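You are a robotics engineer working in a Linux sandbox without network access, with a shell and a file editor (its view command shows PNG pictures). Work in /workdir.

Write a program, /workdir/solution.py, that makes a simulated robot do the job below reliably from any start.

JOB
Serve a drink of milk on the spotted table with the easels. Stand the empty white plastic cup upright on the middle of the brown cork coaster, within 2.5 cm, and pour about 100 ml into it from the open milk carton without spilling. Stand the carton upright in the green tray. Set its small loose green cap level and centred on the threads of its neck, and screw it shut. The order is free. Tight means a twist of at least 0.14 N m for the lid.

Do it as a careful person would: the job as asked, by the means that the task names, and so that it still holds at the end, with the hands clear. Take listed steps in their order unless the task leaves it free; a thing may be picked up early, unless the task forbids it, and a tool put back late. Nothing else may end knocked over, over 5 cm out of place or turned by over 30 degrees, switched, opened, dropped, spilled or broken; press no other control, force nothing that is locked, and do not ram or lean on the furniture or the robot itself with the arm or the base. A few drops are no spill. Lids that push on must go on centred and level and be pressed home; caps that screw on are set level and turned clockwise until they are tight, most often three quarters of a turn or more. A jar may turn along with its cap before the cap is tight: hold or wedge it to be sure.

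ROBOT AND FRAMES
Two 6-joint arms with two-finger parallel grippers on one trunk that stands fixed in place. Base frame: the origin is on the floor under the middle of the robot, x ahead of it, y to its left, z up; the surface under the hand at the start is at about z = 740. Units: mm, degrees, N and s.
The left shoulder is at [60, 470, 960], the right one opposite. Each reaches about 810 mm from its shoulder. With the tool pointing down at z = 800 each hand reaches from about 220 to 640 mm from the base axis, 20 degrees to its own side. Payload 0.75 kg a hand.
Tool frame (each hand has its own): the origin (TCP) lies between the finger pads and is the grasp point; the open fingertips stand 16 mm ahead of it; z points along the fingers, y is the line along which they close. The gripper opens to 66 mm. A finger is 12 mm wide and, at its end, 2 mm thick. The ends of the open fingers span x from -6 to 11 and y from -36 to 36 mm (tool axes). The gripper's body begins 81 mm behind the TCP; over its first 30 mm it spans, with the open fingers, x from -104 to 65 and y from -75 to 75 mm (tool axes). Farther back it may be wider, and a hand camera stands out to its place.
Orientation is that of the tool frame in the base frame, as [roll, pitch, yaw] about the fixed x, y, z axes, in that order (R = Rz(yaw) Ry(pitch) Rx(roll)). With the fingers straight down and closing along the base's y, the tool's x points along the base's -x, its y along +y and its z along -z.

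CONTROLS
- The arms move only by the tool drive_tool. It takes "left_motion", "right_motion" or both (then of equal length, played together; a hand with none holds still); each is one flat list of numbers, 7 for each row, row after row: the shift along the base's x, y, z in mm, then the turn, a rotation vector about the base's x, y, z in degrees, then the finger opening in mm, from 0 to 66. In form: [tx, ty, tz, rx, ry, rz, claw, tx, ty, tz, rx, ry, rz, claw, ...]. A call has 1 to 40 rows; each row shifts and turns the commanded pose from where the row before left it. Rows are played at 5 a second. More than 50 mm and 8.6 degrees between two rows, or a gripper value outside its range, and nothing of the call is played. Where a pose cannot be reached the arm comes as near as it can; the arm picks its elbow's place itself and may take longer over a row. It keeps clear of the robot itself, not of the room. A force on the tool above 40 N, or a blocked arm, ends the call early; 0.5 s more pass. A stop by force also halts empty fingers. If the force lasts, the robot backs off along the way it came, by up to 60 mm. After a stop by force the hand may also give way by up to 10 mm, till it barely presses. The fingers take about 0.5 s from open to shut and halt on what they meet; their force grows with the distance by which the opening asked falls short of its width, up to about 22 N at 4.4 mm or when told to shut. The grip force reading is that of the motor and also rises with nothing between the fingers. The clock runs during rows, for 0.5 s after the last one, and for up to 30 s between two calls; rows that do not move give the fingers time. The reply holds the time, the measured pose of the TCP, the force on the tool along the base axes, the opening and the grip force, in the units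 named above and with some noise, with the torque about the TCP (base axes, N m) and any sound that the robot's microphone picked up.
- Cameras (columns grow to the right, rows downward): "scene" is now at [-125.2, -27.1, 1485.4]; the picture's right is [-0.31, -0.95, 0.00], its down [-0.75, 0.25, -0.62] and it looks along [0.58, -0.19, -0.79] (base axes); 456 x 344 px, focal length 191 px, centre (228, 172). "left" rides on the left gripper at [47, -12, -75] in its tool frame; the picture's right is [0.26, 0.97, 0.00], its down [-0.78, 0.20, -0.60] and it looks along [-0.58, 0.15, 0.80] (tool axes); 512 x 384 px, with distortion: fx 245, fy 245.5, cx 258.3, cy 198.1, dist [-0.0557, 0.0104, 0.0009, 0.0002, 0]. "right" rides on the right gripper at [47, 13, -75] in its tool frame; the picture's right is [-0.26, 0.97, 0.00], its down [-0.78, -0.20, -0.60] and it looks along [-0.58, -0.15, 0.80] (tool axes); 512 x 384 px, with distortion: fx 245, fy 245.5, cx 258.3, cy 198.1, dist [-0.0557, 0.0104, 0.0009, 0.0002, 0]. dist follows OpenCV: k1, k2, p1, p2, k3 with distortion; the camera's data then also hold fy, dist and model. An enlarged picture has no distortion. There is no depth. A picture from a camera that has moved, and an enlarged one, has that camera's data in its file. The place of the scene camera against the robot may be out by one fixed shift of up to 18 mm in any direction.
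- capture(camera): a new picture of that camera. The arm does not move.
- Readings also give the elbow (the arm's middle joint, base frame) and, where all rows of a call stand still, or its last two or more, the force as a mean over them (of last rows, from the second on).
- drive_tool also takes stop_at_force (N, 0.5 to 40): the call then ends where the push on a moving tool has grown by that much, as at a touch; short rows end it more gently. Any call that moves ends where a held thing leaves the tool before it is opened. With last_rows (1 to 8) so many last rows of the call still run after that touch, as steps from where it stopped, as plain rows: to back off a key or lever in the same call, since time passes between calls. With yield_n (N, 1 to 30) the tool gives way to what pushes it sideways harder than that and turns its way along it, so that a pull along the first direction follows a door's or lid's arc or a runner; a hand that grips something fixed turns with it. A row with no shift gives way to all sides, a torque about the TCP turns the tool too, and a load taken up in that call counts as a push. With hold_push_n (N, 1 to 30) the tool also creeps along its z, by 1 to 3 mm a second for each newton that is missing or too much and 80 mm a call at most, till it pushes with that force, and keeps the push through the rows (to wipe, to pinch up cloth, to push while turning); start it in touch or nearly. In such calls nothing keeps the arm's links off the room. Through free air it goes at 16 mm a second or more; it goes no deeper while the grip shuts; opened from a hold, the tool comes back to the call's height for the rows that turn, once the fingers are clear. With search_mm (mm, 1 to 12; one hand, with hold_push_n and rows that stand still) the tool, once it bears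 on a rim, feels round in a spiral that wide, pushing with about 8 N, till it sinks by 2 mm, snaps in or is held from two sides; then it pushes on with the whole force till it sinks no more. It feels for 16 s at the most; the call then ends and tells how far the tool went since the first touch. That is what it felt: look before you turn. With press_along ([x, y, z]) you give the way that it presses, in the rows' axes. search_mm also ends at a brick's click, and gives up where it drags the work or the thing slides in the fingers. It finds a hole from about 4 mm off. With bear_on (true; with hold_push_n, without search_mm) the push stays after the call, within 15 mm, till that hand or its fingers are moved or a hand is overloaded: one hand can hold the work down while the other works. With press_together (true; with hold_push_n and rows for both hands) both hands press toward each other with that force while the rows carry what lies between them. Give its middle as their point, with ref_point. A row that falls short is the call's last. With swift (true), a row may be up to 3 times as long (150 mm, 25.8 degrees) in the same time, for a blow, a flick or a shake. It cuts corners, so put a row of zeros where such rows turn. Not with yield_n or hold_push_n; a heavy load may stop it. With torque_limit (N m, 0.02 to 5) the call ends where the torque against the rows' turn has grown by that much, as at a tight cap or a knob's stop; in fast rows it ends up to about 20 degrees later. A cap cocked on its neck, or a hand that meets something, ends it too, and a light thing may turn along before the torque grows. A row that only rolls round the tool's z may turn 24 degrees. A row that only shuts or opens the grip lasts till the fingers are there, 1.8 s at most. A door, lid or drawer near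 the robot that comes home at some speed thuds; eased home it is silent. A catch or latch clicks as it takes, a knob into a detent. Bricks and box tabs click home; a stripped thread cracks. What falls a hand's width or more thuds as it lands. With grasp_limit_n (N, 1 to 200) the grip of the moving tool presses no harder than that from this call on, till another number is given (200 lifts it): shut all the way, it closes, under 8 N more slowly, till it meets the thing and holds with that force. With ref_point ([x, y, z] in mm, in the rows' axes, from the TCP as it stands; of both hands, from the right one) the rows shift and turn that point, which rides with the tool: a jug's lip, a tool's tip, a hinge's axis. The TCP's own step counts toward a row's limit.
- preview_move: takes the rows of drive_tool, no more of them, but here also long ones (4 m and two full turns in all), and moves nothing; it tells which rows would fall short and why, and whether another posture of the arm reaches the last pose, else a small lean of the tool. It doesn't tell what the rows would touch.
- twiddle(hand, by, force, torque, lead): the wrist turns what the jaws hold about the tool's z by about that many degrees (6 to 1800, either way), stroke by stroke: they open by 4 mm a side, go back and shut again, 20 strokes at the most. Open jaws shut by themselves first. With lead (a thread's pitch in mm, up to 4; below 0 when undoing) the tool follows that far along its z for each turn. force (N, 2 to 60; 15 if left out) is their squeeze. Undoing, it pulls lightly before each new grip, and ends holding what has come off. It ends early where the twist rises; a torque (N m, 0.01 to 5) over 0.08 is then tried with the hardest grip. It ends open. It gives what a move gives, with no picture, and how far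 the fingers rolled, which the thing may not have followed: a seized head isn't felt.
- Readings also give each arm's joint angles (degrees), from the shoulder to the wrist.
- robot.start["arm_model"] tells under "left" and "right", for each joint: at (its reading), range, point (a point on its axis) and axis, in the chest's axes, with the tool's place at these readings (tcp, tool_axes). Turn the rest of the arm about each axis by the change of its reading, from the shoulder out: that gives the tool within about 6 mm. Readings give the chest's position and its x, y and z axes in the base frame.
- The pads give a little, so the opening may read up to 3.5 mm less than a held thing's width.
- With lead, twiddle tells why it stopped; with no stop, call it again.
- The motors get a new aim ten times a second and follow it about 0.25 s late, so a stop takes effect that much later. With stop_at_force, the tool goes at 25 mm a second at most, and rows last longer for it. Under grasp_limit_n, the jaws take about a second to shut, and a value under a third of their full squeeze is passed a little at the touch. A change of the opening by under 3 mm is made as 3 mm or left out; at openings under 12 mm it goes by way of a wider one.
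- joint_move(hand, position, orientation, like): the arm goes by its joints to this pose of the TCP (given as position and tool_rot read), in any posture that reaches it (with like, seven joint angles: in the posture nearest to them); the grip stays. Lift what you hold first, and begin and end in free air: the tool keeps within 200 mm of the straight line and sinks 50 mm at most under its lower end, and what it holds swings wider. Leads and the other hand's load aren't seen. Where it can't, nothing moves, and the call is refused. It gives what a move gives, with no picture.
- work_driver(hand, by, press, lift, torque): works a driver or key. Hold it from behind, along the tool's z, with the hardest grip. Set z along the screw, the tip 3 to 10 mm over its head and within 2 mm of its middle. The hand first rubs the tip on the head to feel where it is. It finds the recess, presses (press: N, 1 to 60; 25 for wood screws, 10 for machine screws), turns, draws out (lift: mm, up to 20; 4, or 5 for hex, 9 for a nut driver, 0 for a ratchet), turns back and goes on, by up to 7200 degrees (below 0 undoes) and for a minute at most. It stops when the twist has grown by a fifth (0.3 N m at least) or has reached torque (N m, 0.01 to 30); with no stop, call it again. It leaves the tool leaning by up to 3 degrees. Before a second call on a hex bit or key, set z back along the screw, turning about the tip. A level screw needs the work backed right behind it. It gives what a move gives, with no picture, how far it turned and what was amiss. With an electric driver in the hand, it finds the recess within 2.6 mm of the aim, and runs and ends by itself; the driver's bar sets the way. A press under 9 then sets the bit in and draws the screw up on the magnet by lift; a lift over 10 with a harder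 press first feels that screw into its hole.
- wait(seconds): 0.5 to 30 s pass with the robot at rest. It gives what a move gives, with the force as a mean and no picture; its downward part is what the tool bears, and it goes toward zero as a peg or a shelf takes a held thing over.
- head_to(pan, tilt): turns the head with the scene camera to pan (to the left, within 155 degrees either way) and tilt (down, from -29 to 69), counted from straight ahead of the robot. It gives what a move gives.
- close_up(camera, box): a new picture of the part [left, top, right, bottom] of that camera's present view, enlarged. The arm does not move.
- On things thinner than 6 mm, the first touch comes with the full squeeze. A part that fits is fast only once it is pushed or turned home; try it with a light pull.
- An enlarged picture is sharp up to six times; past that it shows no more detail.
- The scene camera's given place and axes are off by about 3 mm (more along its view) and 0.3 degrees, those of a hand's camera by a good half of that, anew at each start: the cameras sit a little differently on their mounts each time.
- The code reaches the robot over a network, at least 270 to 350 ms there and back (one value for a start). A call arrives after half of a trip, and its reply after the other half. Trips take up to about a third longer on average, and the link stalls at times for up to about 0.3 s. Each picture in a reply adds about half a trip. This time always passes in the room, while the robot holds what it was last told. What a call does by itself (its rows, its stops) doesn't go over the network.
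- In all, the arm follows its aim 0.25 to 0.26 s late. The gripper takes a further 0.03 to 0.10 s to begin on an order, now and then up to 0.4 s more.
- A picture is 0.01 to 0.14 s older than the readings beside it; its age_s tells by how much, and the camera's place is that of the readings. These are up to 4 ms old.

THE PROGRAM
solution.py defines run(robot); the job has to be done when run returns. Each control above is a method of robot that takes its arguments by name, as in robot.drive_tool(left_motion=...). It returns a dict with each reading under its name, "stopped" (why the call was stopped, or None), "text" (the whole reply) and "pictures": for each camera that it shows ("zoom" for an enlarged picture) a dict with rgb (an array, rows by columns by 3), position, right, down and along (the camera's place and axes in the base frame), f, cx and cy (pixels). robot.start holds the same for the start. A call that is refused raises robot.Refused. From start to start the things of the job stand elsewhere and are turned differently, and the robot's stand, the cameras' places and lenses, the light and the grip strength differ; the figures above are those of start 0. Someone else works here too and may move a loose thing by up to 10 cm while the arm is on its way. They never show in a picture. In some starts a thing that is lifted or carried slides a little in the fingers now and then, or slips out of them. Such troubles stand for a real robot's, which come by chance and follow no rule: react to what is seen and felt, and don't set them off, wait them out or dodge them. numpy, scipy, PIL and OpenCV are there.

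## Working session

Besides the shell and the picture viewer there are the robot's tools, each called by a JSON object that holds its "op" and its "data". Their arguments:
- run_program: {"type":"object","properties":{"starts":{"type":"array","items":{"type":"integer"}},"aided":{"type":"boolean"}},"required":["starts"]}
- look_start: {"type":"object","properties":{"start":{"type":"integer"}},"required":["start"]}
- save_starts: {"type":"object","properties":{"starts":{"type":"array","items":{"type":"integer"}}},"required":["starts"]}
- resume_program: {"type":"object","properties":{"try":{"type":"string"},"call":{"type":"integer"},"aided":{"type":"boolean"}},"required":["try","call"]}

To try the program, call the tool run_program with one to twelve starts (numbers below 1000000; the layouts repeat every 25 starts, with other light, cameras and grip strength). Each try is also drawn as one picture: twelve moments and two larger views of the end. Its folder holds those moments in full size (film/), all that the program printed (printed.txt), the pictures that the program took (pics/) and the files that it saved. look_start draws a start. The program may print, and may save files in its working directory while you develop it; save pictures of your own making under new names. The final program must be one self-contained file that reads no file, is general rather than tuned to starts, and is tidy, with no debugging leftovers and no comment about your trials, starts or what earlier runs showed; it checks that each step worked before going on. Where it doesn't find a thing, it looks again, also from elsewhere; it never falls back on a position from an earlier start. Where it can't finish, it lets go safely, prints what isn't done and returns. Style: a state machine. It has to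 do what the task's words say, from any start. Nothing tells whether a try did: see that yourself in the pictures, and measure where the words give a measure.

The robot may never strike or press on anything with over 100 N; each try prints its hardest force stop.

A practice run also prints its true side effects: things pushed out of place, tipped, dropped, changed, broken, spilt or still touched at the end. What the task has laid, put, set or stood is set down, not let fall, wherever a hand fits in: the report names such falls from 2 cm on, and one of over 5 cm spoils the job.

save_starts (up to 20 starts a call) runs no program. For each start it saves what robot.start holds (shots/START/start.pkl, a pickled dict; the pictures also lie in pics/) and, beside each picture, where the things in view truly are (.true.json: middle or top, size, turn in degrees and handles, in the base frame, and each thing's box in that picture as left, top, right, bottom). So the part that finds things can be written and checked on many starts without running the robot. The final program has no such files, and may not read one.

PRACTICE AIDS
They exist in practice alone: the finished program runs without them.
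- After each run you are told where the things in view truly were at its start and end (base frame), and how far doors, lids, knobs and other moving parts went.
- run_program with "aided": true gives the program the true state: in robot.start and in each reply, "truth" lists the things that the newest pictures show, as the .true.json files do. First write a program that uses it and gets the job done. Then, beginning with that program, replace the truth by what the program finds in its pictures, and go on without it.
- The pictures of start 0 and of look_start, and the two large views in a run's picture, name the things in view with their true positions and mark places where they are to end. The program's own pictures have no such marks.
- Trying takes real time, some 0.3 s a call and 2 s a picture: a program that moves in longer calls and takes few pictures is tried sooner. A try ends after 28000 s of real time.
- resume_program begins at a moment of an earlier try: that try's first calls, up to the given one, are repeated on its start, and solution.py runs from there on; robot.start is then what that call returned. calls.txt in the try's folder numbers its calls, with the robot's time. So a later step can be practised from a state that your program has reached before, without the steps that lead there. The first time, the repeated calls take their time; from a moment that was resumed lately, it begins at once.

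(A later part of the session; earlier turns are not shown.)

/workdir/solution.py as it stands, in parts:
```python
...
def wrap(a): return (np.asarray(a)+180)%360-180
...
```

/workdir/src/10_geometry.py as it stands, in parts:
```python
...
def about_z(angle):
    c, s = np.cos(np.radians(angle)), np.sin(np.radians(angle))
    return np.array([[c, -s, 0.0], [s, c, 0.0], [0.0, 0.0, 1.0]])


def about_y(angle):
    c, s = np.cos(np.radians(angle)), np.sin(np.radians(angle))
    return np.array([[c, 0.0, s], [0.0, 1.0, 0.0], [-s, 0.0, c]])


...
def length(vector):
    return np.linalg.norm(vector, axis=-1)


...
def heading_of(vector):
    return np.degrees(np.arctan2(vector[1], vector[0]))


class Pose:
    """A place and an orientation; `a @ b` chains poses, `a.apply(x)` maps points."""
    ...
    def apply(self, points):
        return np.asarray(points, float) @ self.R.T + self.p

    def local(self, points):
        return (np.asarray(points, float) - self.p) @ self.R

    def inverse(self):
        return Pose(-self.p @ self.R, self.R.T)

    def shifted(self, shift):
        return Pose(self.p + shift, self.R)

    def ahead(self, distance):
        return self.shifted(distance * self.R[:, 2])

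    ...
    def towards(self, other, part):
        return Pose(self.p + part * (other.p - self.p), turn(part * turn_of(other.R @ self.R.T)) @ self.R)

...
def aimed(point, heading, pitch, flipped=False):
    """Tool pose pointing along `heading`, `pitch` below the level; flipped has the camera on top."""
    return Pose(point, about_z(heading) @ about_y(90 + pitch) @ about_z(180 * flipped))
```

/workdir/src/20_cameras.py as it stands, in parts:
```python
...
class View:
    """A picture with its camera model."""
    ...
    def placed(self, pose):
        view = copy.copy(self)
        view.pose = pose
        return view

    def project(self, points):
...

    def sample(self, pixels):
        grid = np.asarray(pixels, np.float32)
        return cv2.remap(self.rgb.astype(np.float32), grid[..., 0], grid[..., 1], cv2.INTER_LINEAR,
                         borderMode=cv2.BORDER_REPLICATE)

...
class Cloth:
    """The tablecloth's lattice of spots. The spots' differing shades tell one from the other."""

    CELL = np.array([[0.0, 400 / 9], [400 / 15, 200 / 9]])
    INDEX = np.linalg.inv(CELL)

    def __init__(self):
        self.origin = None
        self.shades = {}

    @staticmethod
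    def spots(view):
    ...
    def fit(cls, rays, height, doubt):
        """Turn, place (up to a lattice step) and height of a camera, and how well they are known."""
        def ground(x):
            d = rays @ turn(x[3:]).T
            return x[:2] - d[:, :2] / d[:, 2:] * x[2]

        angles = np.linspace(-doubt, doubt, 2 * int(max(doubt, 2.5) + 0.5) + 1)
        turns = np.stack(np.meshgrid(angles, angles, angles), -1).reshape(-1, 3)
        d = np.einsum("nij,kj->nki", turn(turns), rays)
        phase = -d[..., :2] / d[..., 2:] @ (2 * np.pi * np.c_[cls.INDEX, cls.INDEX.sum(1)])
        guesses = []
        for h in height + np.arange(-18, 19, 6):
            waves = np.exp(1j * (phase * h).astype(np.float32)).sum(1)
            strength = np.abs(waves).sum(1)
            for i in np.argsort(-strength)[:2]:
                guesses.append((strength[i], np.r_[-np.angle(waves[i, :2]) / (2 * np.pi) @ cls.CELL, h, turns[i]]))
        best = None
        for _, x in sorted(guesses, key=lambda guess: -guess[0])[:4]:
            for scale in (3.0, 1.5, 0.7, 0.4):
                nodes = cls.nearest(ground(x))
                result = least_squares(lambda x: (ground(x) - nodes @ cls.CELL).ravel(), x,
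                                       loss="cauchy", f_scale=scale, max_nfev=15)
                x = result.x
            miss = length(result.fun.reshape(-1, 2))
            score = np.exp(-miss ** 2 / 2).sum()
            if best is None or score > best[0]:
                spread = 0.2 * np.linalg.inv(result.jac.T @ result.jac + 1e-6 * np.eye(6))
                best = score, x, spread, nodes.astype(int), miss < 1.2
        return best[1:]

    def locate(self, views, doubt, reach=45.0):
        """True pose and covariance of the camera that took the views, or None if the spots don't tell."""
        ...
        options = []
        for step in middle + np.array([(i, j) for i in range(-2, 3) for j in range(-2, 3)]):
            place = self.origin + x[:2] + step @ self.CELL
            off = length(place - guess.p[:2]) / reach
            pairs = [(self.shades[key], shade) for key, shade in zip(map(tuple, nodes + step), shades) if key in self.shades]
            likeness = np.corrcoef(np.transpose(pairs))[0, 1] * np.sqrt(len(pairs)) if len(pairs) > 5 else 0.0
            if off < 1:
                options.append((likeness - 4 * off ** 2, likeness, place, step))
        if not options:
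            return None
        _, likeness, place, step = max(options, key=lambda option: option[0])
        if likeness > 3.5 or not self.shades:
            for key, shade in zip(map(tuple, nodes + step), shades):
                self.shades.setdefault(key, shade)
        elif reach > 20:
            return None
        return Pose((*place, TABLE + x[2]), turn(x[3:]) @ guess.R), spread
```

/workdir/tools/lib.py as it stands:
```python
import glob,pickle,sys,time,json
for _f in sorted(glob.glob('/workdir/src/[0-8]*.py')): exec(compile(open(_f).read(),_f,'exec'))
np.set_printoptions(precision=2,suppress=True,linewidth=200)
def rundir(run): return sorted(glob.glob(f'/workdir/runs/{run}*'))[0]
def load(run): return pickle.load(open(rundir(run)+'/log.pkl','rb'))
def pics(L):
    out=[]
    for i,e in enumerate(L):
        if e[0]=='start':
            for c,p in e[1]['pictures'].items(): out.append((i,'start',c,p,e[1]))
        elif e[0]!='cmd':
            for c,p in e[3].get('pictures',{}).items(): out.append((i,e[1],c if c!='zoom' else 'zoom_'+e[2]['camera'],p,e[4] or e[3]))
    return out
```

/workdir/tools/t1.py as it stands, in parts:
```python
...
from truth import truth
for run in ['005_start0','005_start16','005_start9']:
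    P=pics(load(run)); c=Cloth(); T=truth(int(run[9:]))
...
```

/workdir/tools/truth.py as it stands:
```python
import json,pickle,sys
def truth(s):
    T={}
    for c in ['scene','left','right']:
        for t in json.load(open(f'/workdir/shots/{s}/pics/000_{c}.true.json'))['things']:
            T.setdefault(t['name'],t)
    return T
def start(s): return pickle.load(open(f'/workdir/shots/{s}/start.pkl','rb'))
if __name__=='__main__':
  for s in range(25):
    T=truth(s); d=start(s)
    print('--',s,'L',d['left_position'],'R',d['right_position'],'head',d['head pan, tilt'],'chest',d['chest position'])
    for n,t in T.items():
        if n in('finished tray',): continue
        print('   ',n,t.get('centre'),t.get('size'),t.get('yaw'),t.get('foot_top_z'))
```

```bash
cd /workdir; sed -i 's|CELL = np.array(\[\[0.0, 400 / 9\], \[400 / 15, 200 / 9\]\])|CELL = 43.7 * np.array([[0.0, 1.0], [0.6, 0.5]])|' src/20_cameras.py; cd tools; sed 's|        if not options:|        DBG.append((len(rays),good.sum(),[(round(o[1],1),int(length(o[2]-guess.p[:2]))) for o in sorted(options,key=lambda o:-o[0])[:3]]))\n        if not options:|' ../src/20_cameras.py > /tmp/c.py; cat > t2.py <<'E'
from lib import *
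DBG=[]
exec(open('/tmp/c.py').read())
from truth import truth
for run in ['005_start0']:
    P=pics(load(run)); c=Cloth(); T=truth(int(run[9:]))
    V=[View(p) for i,t,_,p,r in P if t=='survey']
    pose,sp=c.locate(V,1.0); V=[v.placed(pose) for v in V]
    for i,t,cam,p,r in P:
        if t=='cal' or (t=='start' and cam!='scene'):
            v=View(p); t0=time.time(); DBG.clear(); o=c.locate([v],6.,60)
            tcp=np.array(r[cam+'_position'])
            print(cam[0],None if o is None else (o[0]@v.pose.inverse()).apply(tcp).round()-tcp.round(),str(DBG).replace('np.float64','').replace('np.int64',''))
E
python3 t2.py
```

```text
r [ 7. -4. -2.] [(100, (85), [((5.0), 9), ((1.3), 25), ((0.5), 30)])]
l None [(87, (81), [((1.6), 10), ((-1.1), 23), ((-0.2), 43)])]
l [ 5. -2.  2.] [(70, (70), [((4.7), 5), ((1.0), 31), ((1.1), 37)])]
l None [(73, (45), [((0.8), 11), ((-0.4), 24), ((0.0), 44)])]
l [ 5. -1.  1.] [(89, (84), [((4.5), 8), ((1.0), 38), ((0.1), 31)])]
l [8. 0. 3.] [(101, (94), [((5.9), 11), ((1.1), 41), ((-0.6), 23)])]
l [ 6. -1.  2.] [(99, (93), [((6.6), 10), ((1.6), 40), ((0.6), 30)])]
l None [(58, (54), [((2.7), 9), ((0.2), 38), ((0.1), 39)])]
l [ 6. -1.  2.] [(83, (79), [((5.1), 10), ((-0.5), 25), ((-0.3), 41)])]
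l [7. 1. 4.] [(94, (86), [((5.6), 10), ((0.1), 31), ((-0.5), 24)])]
l [ 6. -2.  4.] [(91, (88), [((6.0), 7), ((0.5), 31), ((0.7), 38)])]
l None [(78, (66), [((0.9), 6), ((0.8), 36), ((-0.5), 27)])]
l None [(72, (65), [((1.6), 8), ((-0.3), 25), ((0.9), 45)])]
l [5. 0. 3.] [(92, (88), [((6.4), 5), ((1.3), 28), ((1.7), 37)])]
l [ 7. -1.  2.] [(75, (64), [((3.9), 11), ((-0.3), 23), ((0.0), 42)])]
l [ 8. -2.  3.] [(68, (56), [((4.7), 9), ((0.5), 40), ((-0.5), 29)])]
l None [(52, (38), [((3.0), 11), ((0.1), 23), ((1.0), 40)])]
l None [(57, (35), [((2.3), 10), ((0.9), 43), ((-0.6), 25)])]
r [ 7. -6. -2.] [(80, (71), [((6.2), 11), ((2.4), 23), ((2.1), 45)])]
r [ 8. -6. -2.] [(96, (73), [((7.6), 11), ((1.9), 23), ((2.0), 42)])]
r [ 8. -6.  0.] [(98, (89), [((5.8), 11), ((-0.4), 22), ((-0.5), 31)])]
r [ 8. -7. -1.] [(97, (79), [((7.6), 12), ((1.2), 22), ((1.7), 41)])]
r [ 6. -4. -1.] [(103, (90), [((6.2), 10), ((0.8), 24), ((0.4), 30)])]
r [ 7. -5.  0.] [(64, (57), [((5.9), 10), ((1.7), 24), ((1.5), 43)])]
r [ 7. -7. -1.] [(82, (61), [((6.7), 11), ((3.1), 22), ((2.7), 42)])]
r [ 7. -3.  1.] [(81, (66), [((5.7), 9), ((0.2), 25), ((-0.4), 29)])]
r [ 7. -3.  1.] [(49, (42), [((4.6), 9), ((0.7), 25), ((1.7), 43)])]
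r [ 8. -3. -3.] [(94, (73), [((5.5), 9), ((1.5), 29), ((1.5), 42)])]
r [ 8. -3. -2.] [(99, (67), [((3.8), 9), ((-0.2), 30), ((-0.6), 25)])]
r [ 7. -6.  0.] [(43, (39), [((6.0), 10), ((2.2), 23), ((2.2), 44)])]
r None [(43, (39), [((3.3), 10), ((0.9), 24), ((0.7), 30)])]
r [ 7. -4. -1.] [(82, (60), [((5.2), 10), ((0.9), 30), ((0.5), 24)])]
r [ 7. -3. -1.] [(122, (100), [((7.4), 9), ((1.9), 43), ((0.5), 25)])]
r [ 7. -3. -1.] [(103, (84), [((5.7), 9), ((0.7), 29), ((0.4), 25)])]
```

```bash
cd /workdir; cat > src/30_arm.py <<'E'

# ---------------------------------------------------------------- arms

class Chain:
    """Kinematics of one arm: waist, shoulder, elbow, forearm roll, wrist pitch, wrist roll."""

    def __init__(self, model, chest):
        points = np.array(model["point"], float)
        self.shoulder = points[1] + chest
        self.sense = np.sign(model["axis"][0][2])
        self.upper = length(points[3] - points[1])
        self.fore = length(points[5] - points[3])
        self.hand = length(model["tcp"] - points[5])
        upper = (points[3] - points[1]) @ about_z(self.sense * model["at"][0])
        self.crook = np.degrees(np.arctan2(upper[0], upper[2])) - model["at"][1]
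        self.low, self.high = np.delete(np.array(model["range"], float), 2, 0).T

    def frames(self, q):
        """Elbow, wrist and tool pose."""
        waist = about_z(self.sense * q[0])
        elbow = self.shoulder + self.upper * waist @ about_y(q[1] + self.crook)[:, 2]
        fore = waist @ about_y(q[1] + q[2])
        wrist = elbow + self.fore * fore[:, 2]
        R = fore @ about_z(self.sense * q[3]) @ about_y(q[4]) @ about_z(self.sense * q[5])
        return elbow, wrist, Pose(wrist + self.hand * R[:, 2], R)

    def tool(self, q):
        return self.frames(q)[2]

    def postures(self, pose):
        """The elbow-up joint angles for a tool pose, with the wrist either way round."""
        wrist = pose.p - self.hand * pose.R[:, 2] - self.shoulder
        span = length(wrist)
        if not abs(self.upper - self.fore) < span < self.upper + self.fore:
            return []
        lean = np.degrees(np.arctan2(length(wrist[:2]), wrist[2]))
        upper = lean - np.degrees(np.arccos((self.upper ** 2 + span ** 2 - self.fore ** 2) / (2 * self.upper * span)))
        fore = lean + np.degrees(np.arccos((self.fore ** 2 + span ** 2 - self.upper ** 2) / (2 * self.fore * span)))
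        waist = heading_of(wrist)
        M = (about_z(waist) @ about_y(fore)).T @ pose.R
        pitch = np.degrees(np.arccos(np.clip(M[2, 2], -1, 1)))
        roll, spin = heading_of(M[:, 2]), heading_of((-M[2, 0], M[2, 1]))
        arm = [self.sense * waist, upper - self.crook, fore - upper + self.crook]
        return [np.array(arm + [wrap(self.sense * (roll + flip)), sign * pitch, wrap(self.sense * (spin + flip))])
                for flip, sign in ((0, 1), (180, -1))]

    def solve(self, pose, near):
        options = [near + wrap(q - near) for q in self.postures(pose)]
        return min(options, key=lambda q: np.abs(q - near).sum()) if options else None


class Arm:
    """One arm, moved in true table coordinates.

    `error` holds what the readings lack (six joint offsets and a shift of the base), and is
    filtered from the cloth as the hand's camera sees it. `slack` and `play` describe how far
    each soft joint trails its command, so that commands can lead by as much.
    """

    MARGIN = np.array([5.0, 5.0, 30.0, 5.0, 5.0, 5.0])

    def __init__(self, robot, side):
        self.robot, self.side = robot, side
        self.chain = Chain(robot.start["arm_model"][side], np.array(robot.start["chest position"], float))
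        self.error = np.zeros(9)
        self.spread = np.diag(np.array([0.7, 0.5, 0.6, 2.2, 1.6, 2.5, 20.0, 20.0, 3.0]) ** 2)
        self.lens = np.zeros(3)
        self.play = np.array([0.13, 0.75, 0.45, 0.15, 0.2, 0.15])
        self.slack, self.lead = np.zeros(6), np.zeros(6)
        self.read(robot.start)
        self.command = self.read_pose
        self.sighted_at = None
        self.claw = 66.0

    def read(self, reply):
        side = self.side
        self.read_pose = Pose(reply[side + "_position"],
                              Rotation.from_euler("xyz", reply[side + "_tool_rot"], degrees=True).as_matrix())
        coarse = np.delete(np.array(reply[side + "_joint angles"], float), 2)
        fine = self.chain.solve(self.read_pose, coarse)
        self.read_q = coarse if fine is None else np.clip(fine, coarse - 0.06, coarse + 0.06)
        self.opening = reply[side + "_opening"]
        self.force = np.array(reply.get(side + "_mean force", reply[side + "_ft_force"]), float)

    @property
    def q(self):
        return self.read_q + self.error[:6]

    @property
    def pose(self):
        return self.tool(self.q)

    def tool(self, q):
        return self.chain.tool(q).shifted(self.error[6:])

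    def allows(self, q):
        low, high = self.chain.low + self.MARGIN, self.chain.high - 5.0
        return q is not None and bool(np.all((q > low) & (q < high)))

    def postures(self, pose):
        return [q for q in self.chain.postures(pose.shifted(-self.error[6:])) if self.allows(q)]

    def line(self, q, *poses, step=12.0):
        """Joint path from q along straight lines through the poses; None if the arm can't follow."""
        path = [q]
        for goal in poses:
            start = self.tool(path[-1])
            gap = start.gap(goal)
            count = int(max(length(gap[:3]) / step, length(gap[3:]) / (step / 3))) + 1
            for part in np.arange(1, count + 1) / count:
                q = self.chain.solve(start.towards(goal, part).shifted(-self.error[6:]), path[-1])
                if not self.allows(q) or np.abs(q - path[-1]).max() > 1.6 * step or abs(q[4]) < 10:
                    return None
                path.append(q)
        return path

    # ---- sight

    def view(self, picture):
        """A hand picture, placed by the corrected readings."""
        view = View(picture)
        self.mount = self.read_pose.inverse() @ view.pose
        return view.placed(self.pose @ self.mount.shifted(self.lens))

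    def correct(self, camera, spread):
        """Takes in the camera's true pose."""
        mount = self.mount.shifted(self.lens)
        if self.sighted_at is not None:
            moved = min(1.0, 0.15 + np.abs(self.read_q - self.sighted_at).max() / 25)
            self.spread += np.diag((moved * np.array([0.2, 0.15, 0.15, 0.1, 0.15, 0.1, 0.7, 0.7, 0.7])) ** 2)
        self.sighted_at = self.read_q
        before, H = self.error, np.zeros((6, 9))
        for _ in range(3):
            seen = self.pose @ mount
            H[:3, 6:] = np.eye(3)
            for i in range(6):
                H[:, i] = seen.gap(self.tool(self.q + 0.1 * np.eye(6)[i]) @ mount) / 0.1
            noise = spread + np.diag([0.02] * 3 + [0.002] * 3)
            gain = self.spread @ H.T @ np.linalg.inv(H @ self.spread @ H.T + noise)
            self.error = before + gain @ (seen.gap(camera) + H @ (self.error - before))
        self.spread = (np.eye(9) - gain @ H) @ self.spread

    # ---- motion

    def drive(self, joints, claws=None, rest=1, sharp=6.0, **options):
        """Plays one row for each set of true joint angles. Returns why it was stopped, or None."""
        rows, last, lead, command = [], self.q, self.lead, self.command
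        claws = [self.claw] * len(joints) if claws is None else claws
        for q, claw in zip(joints, claws):
            lead = np.clip(lead + sharp * (q - last), -self.play, self.play)
            pose = self.chain.tool(q - self.error[:6] + self.slack + lead)
            rows.append([*command.gap(pose), claw])
            last, command = q, pose
        rows += [[0.0] * 6 + [claws[-1]]] * rest
        reply = self.robot.drive_tool(**{self.side + "_motion": [float(x) for row in rows for x in row]}, **options)
        self.read(reply)
        self.claw = claws[-1]
        if reply["stopped"]:
            self.rebase()
        else:
            self.command, self.lead = command, lead
            self.slack = self.slack + last - self.q
        return reply["stopped"]

    def rebase(self):
        """After a stop the robot's own aim is unknown; it is taken to lie in the middle of the play."""
        self.lead = np.zeros(6)
        self.command = self.chain.tool(self.read_q + self.slack)

    def follow(self, path, speed=1.0, **options):
        """Follows a joint path, starting and ending gently. Speed 1 is about 150 mm/s."""
        path = np.array([self.q, *path[1:]])
        poses = [self.tool(q) for q in path]
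        gaps = np.array([a.gap(b) for a, b in zip(poses, poses[1:])])
        cost = np.max([length(gaps[:, :3]) / 30, length(gaps[:, 3:]) / 6, np.abs(np.diff(path, axis=0)).max(1) / 9], 0)
        along = np.r_[0, np.cumsum(cost / speed + 1e-6)]
        legs = np.linspace(0, along[-1], int(along[-1] / 30) + 2)
        for start, end in zip(legs, legs[1:]):
            count = int(end - start + min(5, 3 * np.sqrt(end - start))) + 1
            pace = np.minimum(np.minimum(np.arange(count), np.arange(count)[::-1]) + 1, 5)
            times = start + (end - start) * np.cumsum(pace) / pace.sum()
            stopped = self.drive(np.transpose([np.interp(times, along, joint) for joint in path.T]), **options)
            if stopped:
                return stopped
        return None

    def settle(self, goal, within=0.8, tries=6):
        """Nudges the joints through their friction until the tool stands at the goal."""
        for _ in range(tries):
            gap = self.pose.gap(goal)
            q = self.chain.solve(goal.shifted(-self.error[6:]), self.q)
            if q is None or length(gap[:3]) < within and length(gap[3:]) < 0.6 * within:
                break
            want = np.where(np.abs(q - self.q) > 0.06, q - self.q, 0.0)
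            start, reverses = self.q, want * self.lead < 0
            if self.drive([start + want], sharp=1e3):
                break
            short = (start + want - self.q) * np.sign(want)
            stuck = (want != 0) & (np.abs(self.q - start) < 0.04)
            change = np.where(reverses, np.clip(short / 2, -0.3, 0.3), 0) + np.where(stuck, 0.1 * self.play, 0)
            change = np.clip(self.play + change, 0.05, 1.6) - self.play
            self.play = self.play + change
            self.lead = self.lead + change * np.sign(want)
            self.slack = self.slack - change * np.sign(want) + np.where(stuck, 0.2 * self.play * np.sign(want), 0)
        return length(self.pose.p - goal.p)

    def grip(self, opening, rest=2, **options):
        reply = self.robot.drive_tool(**{self.side + "_motion": [0.0] * 6 + [float(opening)] + ([0.0] * 6 + [float(opening)]) * rest}, **options)
        self.read(reply)
        self.claw = opening
        if reply["stopped"]:
            self.rebase()
        return self.opening

E
cat > exp/dev.py <<'E'

import pickle as _pickle, time as _time
np.set_printoptions(precision=1,suppress=True,linewidth=220)
class Logged:
    def __init__(s,robot):
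        s._r=robot; s.start=robot.start; s.Refused=robot.Refused; s.log=[('start',robot.start)]; s.last=robot.start; s.n=0; s.tag=''; s.truth={}
        s._truth(robot.start)
    def _truth(s,r):
        for t in r.get('truth',[]): s.truth[t['name']]=t
    def __getattr__(s,name):
        def call(**k):
            r=getattr(s._r,name)(**k); s.n+=1; s._truth(r)
            if 'left_position' in r: s.last=r
            s.log.append((name,s.tag,k,r,None if 'left_position' in r else {a:b for a,b in s.last.items() if a!='pictures'}))
            if r.get('stopped'): print('   STOP',s.n,r['stopped'])
            for key in r:
                if 'sound' in key or 'heard' in key: print('   SOUND',s.n,key,r[key])
            return r
        return call
    def save(s): _pickle.dump(s.log,open('log.pkl','wb'))
E
cat > exp/e3.py <<'E'
def run(robot):
    robot=Logged(robot)
    try: main(robot)
    finally: robot.save()
def main(robot):
    L,R=Arm(robot,'left'),Arm(robot,'right'); cloth=Cloth()
    def go(a,pose,within=1.0,speed=1):
        path=a.line(a.q,pose)
        if path is None: print('no path'); return False
        a.follow(path,speed); g0=a.pose.gap(pose); n=robot.n
        a.settle(pose,within); print(robot.n,a.side,'first',g0,'after',robot.n-n,a.pose.gap(pose),'play',(a.play*100).round(),'slack',a.slack)
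        return True
    def sight(a):
        robot.tag='cal'
        r=robot.capture(camera=a.side); a.read(r); v=a.view(r['pictures'][a.side]); o=cloth.locate([v],6 if a.sighted_at is None else 1.5,45)
        if o is None: print('   no fix'); return
        g=v.pose.gap(o[0]); a.correct(*o); print('   fix',g,'err',a.error); robot.log.append(('cmd','sight',a.side,(a.pose.p,a.pose.R,o[0].p,o[0].R)))
    go(L,aimed((230,400,1080),0,90),3); go(R,aimed((250,-560,1080),0,90),3)
    robot.head_to(pan=0,tilt=50); scene=View(robot.capture(camera='scene')['pictures']['scene'])
    def zoom(X,half):
        u,v=scene.project(X); return View(robot.close_up(camera='scene',box=[int(u-half),int(v-half*.755),int(u+half),int(v+half*.755)])['pictures']['zoom'])
    robot.tag='survey'
    tiles=[zoom((430,y,740),76) for y in (260,-260)]
    pose,_=cloth.locate(tiles,1.); print('scene',tiles[0].pose.gap(pose)); scene=scene.placed(pose); robot.log.append(('cmd','scene',None,(pose.p,pose.R)))
    sight(L); sight(R)
    T=robot.truth; ca=np.array(T['long life milk carton']['centre']); cu=np.array(T['plastic cup']['centre']); li=np.array(T['lid']['centre'])
    robot.tag='thing'
    for X in (ca,cu,li,T['cork coaster back']['centre']): zoom(X,38)
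    def closeups(a,X,half):
        r=robot.capture(camera=a.side); v=a.view(r['pictures'][a.side]); u,w=v.project(X); robot.tag='near'
        robot.close_up(camera=a.side,box=[int(u-half),int(w-half*.75),int(u+half),int(w+half*.75)]); robot.log.append(('cmd','near',a.side,(v.pose.p,v.pose.R)))
    for h,p in ((0,90),(70,70),(-70,80)):
        if go(L,aimed(li+[0,0,70],h,p)): sight(L); closeups(L,li,70)
    go(L,aimed(li+[0,0,300],0,90)); go(L,aimed((230,400,1080),0,90),3)
    for h,p,dz in ((0,90,180),(60,70,170),(100,50,160),(-30,80,170)):
        if go(R,aimed(ca+[0,0,dz],h,p)): sight(R); closeups(R,ca+[0,0,90],150)
    c=np.array([330,-330,1000.])
    go(R,aimed(c,0,90)); sight(R)
    for h,p,roll in ((0,90,0),(45,90,0),(90,90,0),(-45,90,0),(-90,90,0),(0,90,0),(60,60,0),(100,30,0),(100,30,45),(100,30,90),(100,30,0),(100,30,-45),(100,30,-90),(100,30,-135),(100,30,-180)):
        if go(R,aimed(c,h,p)@Pose(R=about_z(roll)),.8):
            robot.tag='hull'; zoom(R.pose.ahead(-100).p,76); robot.log.append(('cmd','hull',None,(R.pose.p,R.pose.R)))
E
cat src/[0-8]*.py exp/dev.py exp/e3.py > solution.py
```

```text
(no output)
```

{"op": "run_program", "data": {"starts": [9], "aided": true}}

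```text
start 9: the program crashed; ended at 15 s after 8 calls; force stops 0; side effects: none; picture: runs/006_start9/film.png
truly, at the start (base frame, mm): plastic cup middle [598.0, -145.0, 782.0], turned -171.0 degrees; cork coaster back middle [446.0, -158.0, 742.0], turned 1.0 degrees; long life milk carton middle [355.0, -45.0, 842.0], turned -123.0 degrees; finished tray top [440.0, 140.0, 744.0], turned -90.0 degrees; coloured pencil middle [378.0, -249.0, 744.0], turned -160.0 degrees; pencil sketch middle [505.0, -125.0, 740.0], its own corners [[496.0, 57.0, 740.0], [331.0, -73.0, 740.0], [514.0, -307.0, 741.0], [679.0, -177.0, 740.0]], 100% lying open; finished work tray middle [440.0, 140.0, 752.0], turned -90.0 degrees; lid middle [400.0, 270.0, 745.0], turned -180.0 degrees
truly, at the end (base frame, mm): plastic cup middle [598.0, -145.0, 782.0], turned -171.0 degrees; cork coaster back middle [446.0, -158.0, 742.0], turned 1.0 degrees; long life milk carton middle [355.0, -45.0, 842.0], turned -123.0 degrees; finished tray top [440.0, 140.0, 744.0], turned -90.0 degrees; pencil sketch middle [465.0, -585.0, 740.0], its own corners [[565.0, -485.0, 740.0], [355.0, -496.0, 740.0], [365.0, -685.0, 740.0], [575.0, -674.0, 740.0]], 100% lying open; blank canvas middle [654.0, -482.0, 952.0], turned -90.0 degrees; far table easel board middle [643.0, -472.0, 909.0], turned to 56.2 degrees (shut 20.0, open 80.0)
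truly, parts that move: far table easel board turns from 20 (shut) to 80 (open) degrees: 56.2 at the start, 56.2 to 56.2 on the way, 56.2 at the end
2 left first [ 0.7 -1.3 -5.7  0.8 -0.   0.1] after 1 [ 0.3 -0.6  0.2 -0.1 -0.2  0.1] play [19. 74. 45. 14. 27. 26.] slack [ 1.2  0.3  0.9 -0.7 -1.   1.2]
3 right first [ 0.2 -0.6 -2.9 -1.2 -0.   0.1] after 0 [ 0.2 -0.6 -2.9 -1.2 -0.   0.1] play [13. 75. 45. 15. 20. 15.] slack [ 0.9 -0.3  0.8 -1.1 -1.   0.7]
scene [  0.   -0.  -17.6  -0.4  -0.    0.2]
Traceback (most recent call last):
  File "solution.py", line 519, in run
    try: main(robot)
         ~~~~^^^^^^^
  File "solution.py", line 541, in main
    sight(L); sight(R)
    ~~~~~^^^
  File "solution.py", line 531, in sight
    r=robot.capture(camera=a.side); a.read(r); v=a.view(r['pictures'][a.side]); o=cloth.locate([v],6 if a.sighted_at is None else 1.5,45)
                                    ~~~~~~^^^
  File "solution.py", line 359, in read
    self.read_pose = Pose(reply[side + "_position"],
                          ~~~~~^^^^^^^^^^^^^^^^^^^^
KeyError: 'left_position'
```

```bash
cd /workdir; python3 - <<'E'
import re
s=open('src/30_arm.py').read()
s=s.replace('''        self.command = self.read_pose
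        self.sighted_at''','''        self.command = self.read_pose
        self.mount = self.read_pose.inverse() @ View(robot.start["pictures"][side]).pose
        self.sighted_at''')
s=s.replace('''        view = View(picture)
        self.mount = self.read_pose.inverse() @ view.pose
''','''        view = View(picture)
        fresh = self.chain.solve(view.pose @ self.mount.inverse(), self.read_q)
        if fresh is not None and np.abs(fresh - self.read_q).max() < 1.0:
            self.read_q = fresh
''')
s=s.replace('''    def rebase(self):''','''    def jump(self, q):
        """Goes by the joints to a posture in free air; the robot's aim is then known exactly."""
        aim = q - self.error[:6]
        self.command = self.chain.tool(aim)
        self.lead, self.slack = np.zeros(6), np.zeros(6)
        reply = self.robot.joint_move(hand=self.side, position=self.command.p.tolist(), like=np.insert(aim, 2, 0.0).tolist(),
                                      orientation=Rotation.from_matrix(self.command.R).as_euler("xyz", degrees=True).tolist())
        self.read(reply)
        if reply["stopped"]:
            self.rebase()
        return reply["stopped"]

    def rebase(self):''')
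open('src/30_arm.py','w').write(s)
s=open('exp/e3.py').read()
s=s.replace("a.read(r); ","")
s=s.replace("    go(L,aimed((230,400,1080),0,90),3); go(R,aimed((250,-560,1080),0,90),3)\n","""    for a,p in ((L,(230,400,1080)),(R,(250,-560,1080))):
        q=a.chain.solve(aimed(p,0,90),a.q); a.jump(q); print('jump',robot.last['t'],q-a.q,robot.last['text'][:100])
""")
open('exp/e3.py','w').write(s)
E
cat src/[0-8]*.py exp/dev.py exp/e3.py > solution.py
```

```text
(no output)
```

{"op": "run_program", "data": {"starts": [9], "aided": true}}

```text
start 9: the program crashed; ended at 72 s after 46 calls; force stops 0; side effects: none; picture: runs/007_start9/film.png
truly, at the start (base frame, mm): plastic cup middle [598.0, -145.0, 782.0], turned -171.0 degrees; cork coaster back middle [446.0, -158.0, 742.0], turned 1.0 degrees; long life milk carton middle [355.0, -45.0, 842.0], turned -123.0 degrees; finished tray top [440.0, 140.0, 744.0], turned -90.0 degrees; coloured pencil middle [378.0, -249.0, 744.0], turned -160.0 degrees; pencil sketch middle [505.0, -125.0, 740.0], its own corners [[496.0, 57.0, 740.0], [331.0, -73.0, 740.0], [514.0, -307.0, 741.0], [679.0, -177.0, 740.0]], 100% lying open; finished work tray middle [440.0, 140.0, 752.0], turned -90.0 degrees; lid middle [400.0, 270.0, 745.0], turned -180.0 degrees
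truly, at the end (base frame, mm): plastic cup middle [598.0, -145.0, 782.0], turned -171.0 degrees; cork coaster back middle [446.0, -158.0, 742.0], turned 1.0 degrees; long life milk carton middle [355.0, -45.0, 842.0], turned -123.0 degrees; finished tray top [440.0, 140.0, 744.0], turned -90.0 degrees; pencil sketch middle [505.0, -125.0, 740.0], its own corners [[496.0, 57.0, 740.0], [331.0, -73.0, 740.0], [514.0, -307.0, 741.0], [679.0, -177.0, 740.0]], 100% lying open; coloured pencil middle [378.0, -249.0, 744.0], turned -160.0 degrees; finished work tray middle [440.0, 140.0, 752.0], turned -90.0 degrees; lid middle [400.0, 270.0, 745.0], turned -180.0 degrees
truly, parts that move: far table easel board turns from 20 (shut) to 80 (open) degrees: 56.2 at the start, 56.2 to 56.2 on the way, 56.2 at the end; near table easel board turns from 20 (shut) to 80 (open) degrees: 56.2 at the start, 56.2 to 56.2 on the way, 56.2 at the end
0.  -0.1  0.2]
   fix [-1.5  0.1 -1.5  0.2 -0.   0.2] err [  0.4   0.2  -0.   -2.3  -0.5  -1.2 -13.    6.2   0.5]
19 left first [ 0.3 -0.4  0.3  0.3 -0.1 -0.2] after 0 [ 0.3 -0.4  0.3  0.3 -0.1 -0.2] play [13. 99. 45.  8. 23.  5.] slack [ 0.1 -1.1 -0.3 -0.3  0.1  0.2]
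   fix [ 1.1 -1.2 -0.8  0.1 -0.1 -0. ] err [  0.5   0.3  -0.2  -2.4  -0.3  -1.1 -12.2   5.8  -0.7]
23 left first [-0.1  0.1 -0.  -0.3  0.1  0. ] after 0 [-0.1  0.1 -0.  -0.3  0.1  0. ] play [13. 99. 45.  8. 23.  5.] slack [-0.1 -1.2 -0.1  0.3  0.  -0.3]
   no fix
30 left first [ 0.6 -0.  -0.3  0.1 -0.4  0.5] after 3 [-0.5  0.  -0.4  0.1  0.2 -0.1] play [ 13. 102.  49.   8.  28.  11.] slack [ 0.  -1.1 -0.5  0.1  0.1  0.2]
33 left first [ 2.6 -1.7 -3.9  0.6  0.7 -0.5] after 2 [ 1.3  0.  -0.3  0.  -0.   0.2] play [12. 62. 49.  5. 13. 11.] slack [ 0.3 -0.3 -0.6 -0.  -0.1  0.2]
38 right first [-0.7  1.6 12.5  1.2 -1.   0.1] after 4 [ 0.4  0.4  0.2 -0.1  0.   0.4] play [ 15. 105.  74.  15.  35.   5.] slack [ 0.1 -1.6 -0.7 -0.1  0.1  0. ]
   fix [-7.5 12.1 -0.5 -1.8 -1.4 -0.9] err [ 0.1 -0.  -0.  -2.2  0.7  0.6 -9.7 14.7  0.5]
43 right first [ 0.5  0.1 -2.6 -0.1 -0.   0.2] after 1 [-0.3 -0.3 -0.1 -0.2  0.2 -0.3] play [ 15. 111.  74.  15.  35.   5.] slack [ 0.1 -1.4 -0.8 -0.1  0.3  0.2]
   fix [ 0.2 -0.3  0.2  0.1  0.3  0.1] err [ 0.8 -0.  -0.  -2.2  0.8  1.3 -4.5 11.   0.6]
Traceback (most recent call last):
  File "solution.py", line 534, in run
    try: main(robot)
         ~~~~^^^^^^^
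  File "solution.py", line 568, in main
    if go(R,aimed(ca+[0,0,dz],h,p)): sight(R); closeups(R,ca+[0,0,90],150)
                                               ~~~~~~~~^^^^^^^^^^^^^^^^^^^
  File "solution.py", line 563, in closeups
    robot.close_up(camera=a.side,box=[int(u-half),int(w-half*.75),int(u+half),int(w+half*.75)]); robot.log.append(('cmd','near',a.side,(v.pose.p,v.pose.R)))
    ~~~~~~~~~~~~~~^^^^^^^^^^^^^^^^^^^^^^^^^^^^^^^^^^^^^^^^^^^^^^^^^^^^^^^^^^^^^^^^^^^^^^^^^^^^^
  File "solution.py", line 523, in call
    r=getattr(s._r,name)(**k); s.n+=1; s._truth(r)
Refused: -44 is not a number from 0 to 384
```

```bash
cd /workdir; cat runs/007*/printed.txt | cut -c1-200 | head -42
```

```text
jump 2.0 [-0.2 -1.1  0.2 -0.  -0.4 -0.2] t: 2.0
left_position: [231.3, 398.9, 1077.5]
left_tool_rot: [179.5, -1.2, -179.9]
left_ft_force: [7.
jump 4.6 [-0.2 -1.   0.  -0.1  0.4 -0.1] t: 4.6
left_position: [230.7, 399.3, 1076.7]
left_tool_rot: [179.6, -1.2, -179.9]
left_ft_force: [7.
scene [  0.   -0.  -17.7  -0.4  -0.1   0.2]
   fix [-10.4   9.8  -0.9   1.8  -1.2  -1.6] err [  0.1  -0.1  -0.   -2.2  -0.3  -1.7 -12.2   4.7  -0.1]
   no fix
15 left first [ 3.9 -2.5  7.5 -0.7 -1.3  0.1] after 2 [-0.5  0.  -0.3 -0.   0.1  0.5] play [13. 99. 45.  8. 23.  5.] slack [-0.  -1.2 -0.1 -0.  -0.1  0.2]
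   fix [-1.5  0.1 -1.5  0.2 -0.   0.2] err [  0.4   0.2  -0.   -2.3  -0.5  -1.2 -13.    6.2   0.5]
19 left first [ 0.3 -0.4  0.3  0.3 -0.1 -0.2] after 0 [ 0.3 -0.4  0.3  0.3 -0.1 -0.2] play [13. 99. 45.  8. 23.  5.] slack [ 0.1 -1.1 -0.3 -0.3  0.1  0.2]
   fix [ 1.1 -1.2 -0.8  0.1 -0.1 -0. ] err [  0.5   0.3  -0.2  -2.4  -0.3  -1.1 -12.2   5.8  -0.7]
23 left first [-0.1  0.1 -0.  -0.3  0.1  0. ] after 0 [-0.1  0.1 -0.  -0.3  0.1  0. ] play [13. 99. 45.  8. 23.  5.] slack [-0.1 -1.2 -0.1  0.3  0.  -0.3]
   no fix
30 left first [ 0.6 -0.  -0.3  0.1 -0.4  0.5] after 3 [-0.5  0.  -0.4  0.1  0.2 -0.1] play [ 13. 102.  49.   8.  28.  11.] slack [ 0.  -1.1 -0.5  0.1  0.1  0.2]
33 left first [ 2.6 -1.7 -3.9  0.6  0.7 -0.5] after 2 [ 1.3  0.  -0.3  0.  -0.   0.2] play [12. 62. 49.  5. 13. 11.] slack [ 0.3 -0.3 -0.6 -0.  -0.1  0.2]
38 right first [-0.7  1.6 12.5  1.2 -1.   0.1] after 4 [ 0.4  0.4  0.2 -0.1  0.   0.4] play [ 15. 105.  74.  15.  35.   5.] slack [ 0.1 -1.6 -0.7 -0.1  0.1  0. ]
   fix [-7.5 12.1 -0.5 -1.8 -1.4 -0.9] err [ 0.1 -0.  -0.  -2.2  0.7  0.6 -9.7 14.7  0.5]
43 right first [ 0.5  0.1 -2.6 -0.1 -0.   0.2] after 1 [-0.3 -0.3 -0.1 -0.2  0.2 -0.3] play [ 15. 111.  74.  15.  35.   5.] slack [ 0.1 -1.4 -0.8 -0.1  0.3  0.2]
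   fix [ 0.2 -0.3  0.2  0.1  0.3  0.1] err [ 0.8 -0.  -0.  -2.2  0.8  1.3 -4.5 11.   0.6]
Traceback (most recent call last):
  File "solution.py", line 534, in run
    try: main(robot)
         ~~~~^^^^^^^
  File "solution.py", line 568, in main
    if go(R,aimed(ca+[0,0,dz],h,p)): sight(R); closeups(R,ca+[0,0,90],150)
                                               ~~~~~~~~^^^^^^^^^^^^^^^^^^^
  File "solution.py", line 563, in closeups
    robot.close_up(camera=a.side,box=[int(u-half),int(w-half*.75),int(u+half),int(w+half*.75)]); robot.log.append(('cmd','near',a.side,(v.pose.p,v.pose.R)))
    ~~~~~~~~~~~~~~^^^^^^^^^^^^^^^^^^^^^^^^^^^^^^^^^^^^^^^^^^^^^^^^^^^^^^^^^^^^^^^^^^^^^^^^^^^^^
  File "solution.py", line 523, in call
    r=getattr(s._r,name)(**k); s.n+=1; s._truth(r)
```

```bash
cd /workdir; python3 - <<'E'
s=open('src/20_cameras.py').read()
s=s.replace("np.arange(-18, 19, 6)","height * np.linspace(-0.036, 0.036, 7)")
s=s.replace('''    def sample(self, pixels):''','''    def box(self, point, radius):
        """The part of the picture, in its own shape, that holds a ball round the point."""
        depth = max(self.pose.local(point)[2], radius)
        half = self.size / 2 * np.clip(2 * radius * self.focal[0] / depth / self.size[1], 1 / 6, 1)
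        middle = np.clip(self.project(point), half, self.size - half)
        return [int(round(x)) for x in (*(middle - half), *(middle + half))]

    def sample(self, pixels):''')
open('src/20_cameras.py','w').write(s)
s=open('exp/e3.py').read()
s=s.replace("box=[int(u-half),int(w-half*.75),int(u+half),int(w+half*.75)]","box=v.box(X,half)").replace("closeups(L,li,70)","closeups(L,li,30)").replace("[0,0,90],150","[0,0,90],62")
s=s.replace("; print('jump',robot.last['t'],q-a.q,robot.last['text'][:100])","")
s=s.replace("print(robot.n,a.side,'first',g0,'after',robot.n-n,a.pose.gap(pose),'play',(a.play*100).round(),'slack',a.slack)","print(robot.n,g0[:3],robot.n-n,a.pose.gap(pose)[:3]); robot.log.append(('cmd','slack',a.side,(a.q,a.slack,a.play)))").replace("print('   fix',g,'err',a.error)","print('   fix',g)")
s=s.replace("    c=np.array([330","    for h,p in ((20,80),(60,70)):\n        if go(R,aimed(cu+[0,0,260],h,p)) and go(R,aimed(cu+[0,0,120],h,p)): sight(R); closeups(R,cu+[0,0,20],60)\n    go(R,R.pose.shifted([-100,-80,160]))\n    c=np.array([330")
open('exp/e3.py','w').write(s)
E
cat src/[0-8]*.py exp/dev.py exp/e3.py > solution.py
```

```text
(no output)
```

{"op": "run_program", "data": {"starts": [9], "aided": true}}

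```text
start 9: the program ran to its end; ended at 214 s after 131 calls; force stops 0; side effects: none; picture: runs/008_start9/film.png
truly, at the start (base frame, mm): plastic cup middle [598.0, -145.0, 782.0], turned -171.0 degrees; cork coaster back middle [446.0, -158.0, 742.0], turned 1.0 degrees; long life milk carton middle [355.0, -45.0, 842.0], turned -123.0 degrees; finished tray top [440.0, 140.0, 744.0], turned -90.0 degrees; coloured pencil middle [378.0, -249.0, 744.0], turned -160.0 degrees; pencil sketch middle [505.0, -125.0, 740.0], its own corners [[496.0, 57.0, 740.0], [331.0, -73.0, 740.0], [514.0, -307.0, 741.0], [679.0, -177.0, 740.0]], 100% lying open; finished work tray middle [440.0, 140.0, 752.0], turned -90.0 degrees; lid middle [400.0, 270.0, 745.0], turned -180.0 degrees
truly, at the end (base frame, mm): plastic cup middle [598.0, -145.0, 782.0], turned -171.0 degrees; cork coaster back middle [446.0, -158.0, 742.0], turned 1.0 degrees; long life milk carton middle [355.0, -45.0, 842.0], turned -123.0 degrees; finished tray top [440.0, 140.0, 744.0], turned -90.0 degrees; coloured pencil middle [378.0, -249.0, 744.0], turned -160.0 degrees; far table easel board middle [643.0, -472.0, 909.0], turned to 56.2 degrees (shut 20.0, open 80.0); blank canvas middle [654.0, -482.0, 952.0], turned -90.0 degrees; pencil sketch middle [505.0, -125.0, 740.0], its own corners [[496.0, 57.0, 740.0], [331.0, -73.0, 740.0], [514.0, -307.0, 741.0], [679.0, -177.0, 740.0]], 100% lying open; pencil sketch middle [465.0, -585.0, 740.0], its own corners [[565.0, -485.0, 740.0], [355.0, -496.0, 740.0], [365.0, -685.0, 740.0], [575.0, -674.0, 740.0]], 100% lying open; lid middle [400.0, 270.0, 745.0], turned -180.0 degrees; far table easel stay middle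 [661.0, -472.0, 800.0], turned to 0.2 degrees (shut -45.0, open 60.0)
truly, parts that move: far table easel board turns from 20 (shut) to 80 (open) degrees: 56.2 at the start, 56.2 to 56.2 on the way, 56.2 at the end; near table easel board turns from 20 (shut) to 80 (open) degrees: 56.2 at the start, 56.2 to 56.2 on the way, 56.2 at the end; far table easel stay turns from -45 (shut) to 60 (open) degrees: 0.2 at the start, 0.2 to 0.2 on the way, 0.2 at the end
scene [  0.   -0.  -17.7  -0.4  -0.1   0.2]
   fix [-10.4   9.8  -0.9   1.8  -1.2  -1.6]
   no fix
15 [ 4.2 -2.3  7.4] 2 [-0.2  0.2 -0.2]
   fix [-1.6  0.  -1.5  0.2  0.   0.2]
19 [-0.   0.   0.3] 0 [-0.   0.   0.3]
   fix [ 1.3 -1.2 -1.   0.2 -0.1  0. ]
23 [0.6 0.5 0.1] 0 [0.6 0.5 0.1]
   no fix
27 [ 0.2 -0.9 -0.1] 0 [ 0.2 -0.9 -0.1]
30 [ 3.2 -1.9 -3.3] 2 [-0.9  1.4 -1.2]
33 [-0.   0.3 12.6] 2 [ 0.  -0.4 -0.4]
   fix [-7.1 12.3 -0.5 -1.8 -1.5 -0.9]
39 [ 0.2  1.  -2.2] 2 [ 0.7 -0.1  0. ]
   fix [-0.  -0.5  0.4  0.1  0.3  0.1]
49 [-1.9  0.3 -2.7] 6 [0.6 0.4 1.7]
   no fix
55 [ 1.8 -2.1  2.8] 2 [-0.3  0.1 -0.5]
   fix [-0.2  0.1 -0.1 -0.  -0.1 -0. ]
no path
no path
62 [ 0.7  2.2 -3.6] 3 [-0.2  0.6 -0.7]
66 [-1.4 -0.3 -1.5] 3 [-0.7 -0.4  0.2]
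   fix [-0.9 -0.2  0.3 -0.1 -0.   0. ]
68 [0.6 0.  0.3] 0 [0.6 0.  0.3]
72 [0.9 0.6 1.2] 2 [-0.1 -0.2  0.2]
80 [1.  0.7 2.6] 6 [-0.1 -0.3  0.9]
88 [1.3 1.5 1.8] 6 [-0.5 -0.3 -0.1]
96 [0. 0. 1.] 6 [ 0.1 -0.9  1.1]
101 [-1.9 -0.6 -2.8] 3 [ 0.   0.3 -0.5]
109 [-0.6  0.1 -1.8] 6 [ 0.8 -0.4 -0.2]
112 [-1.2  0.2  2.4] 1 [-0.6  0.2  0.4]
117 [-0.3  0.2 -2.7] 3 [-0.3  0.4  0.2]
122 [0.7 0.2 1. ] 3 [-0.4 -0.4  0.3]
130 [1.5 0.4 1.9] 6 [-0.9  0.4 -1.1]
no path
no path
no path
no path
```

```bash
cd /workdir/tools; cat >> lib.py <<'E'
def mont(ims,cols,name='a',sc=1.0,labels=None):
    ims=[cv2.resize(np.clip(i,0,255).astype('u1')[...,::-1] if i.ndim==3 else cv2.cvtColor(np.clip(i,0,255).astype('u1'),cv2.COLOR_GRAY2BGR),None,fx=sc,fy=sc,interpolation=cv2.INTER_AREA if sc<1 else cv2.INTER_CUBIC) for i in ims]
    h=max(i.shape[0] for i in ims);w=max(i.shape[1] for i in ims); rows=(len(ims)+cols-1)//cols
    M=np.zeros((rows*h,cols*w,3),np.uint8)
    for k,i in enumerate(ims):
        i=i.copy()
        if labels: cv2.putText(i,str(labels[k]),(3,14),0,0.5,(0,0,255),1)
        M[k//cols*h:k//cols*h+i.shape[0],k%cols*w:k%cols*w+i.shape[1]]=i
    cv2.imwrite(f'/workdir/view/{name}.png',M)
E
python3 -c "
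from lib import *
L=load('008'); P=pics(L)
N=[p for p in P if p[1]=='near' and p[2].startswith('zoom')]; C=[p for p in P if p[1]=='cal' and p[2]=='left']
mont([p[3]['rgb'] for p in N]+[C[1][3]['rgb']],4,labels=[p[0] for p in N]+['nofix'])
"
```

```text
(no output)
```

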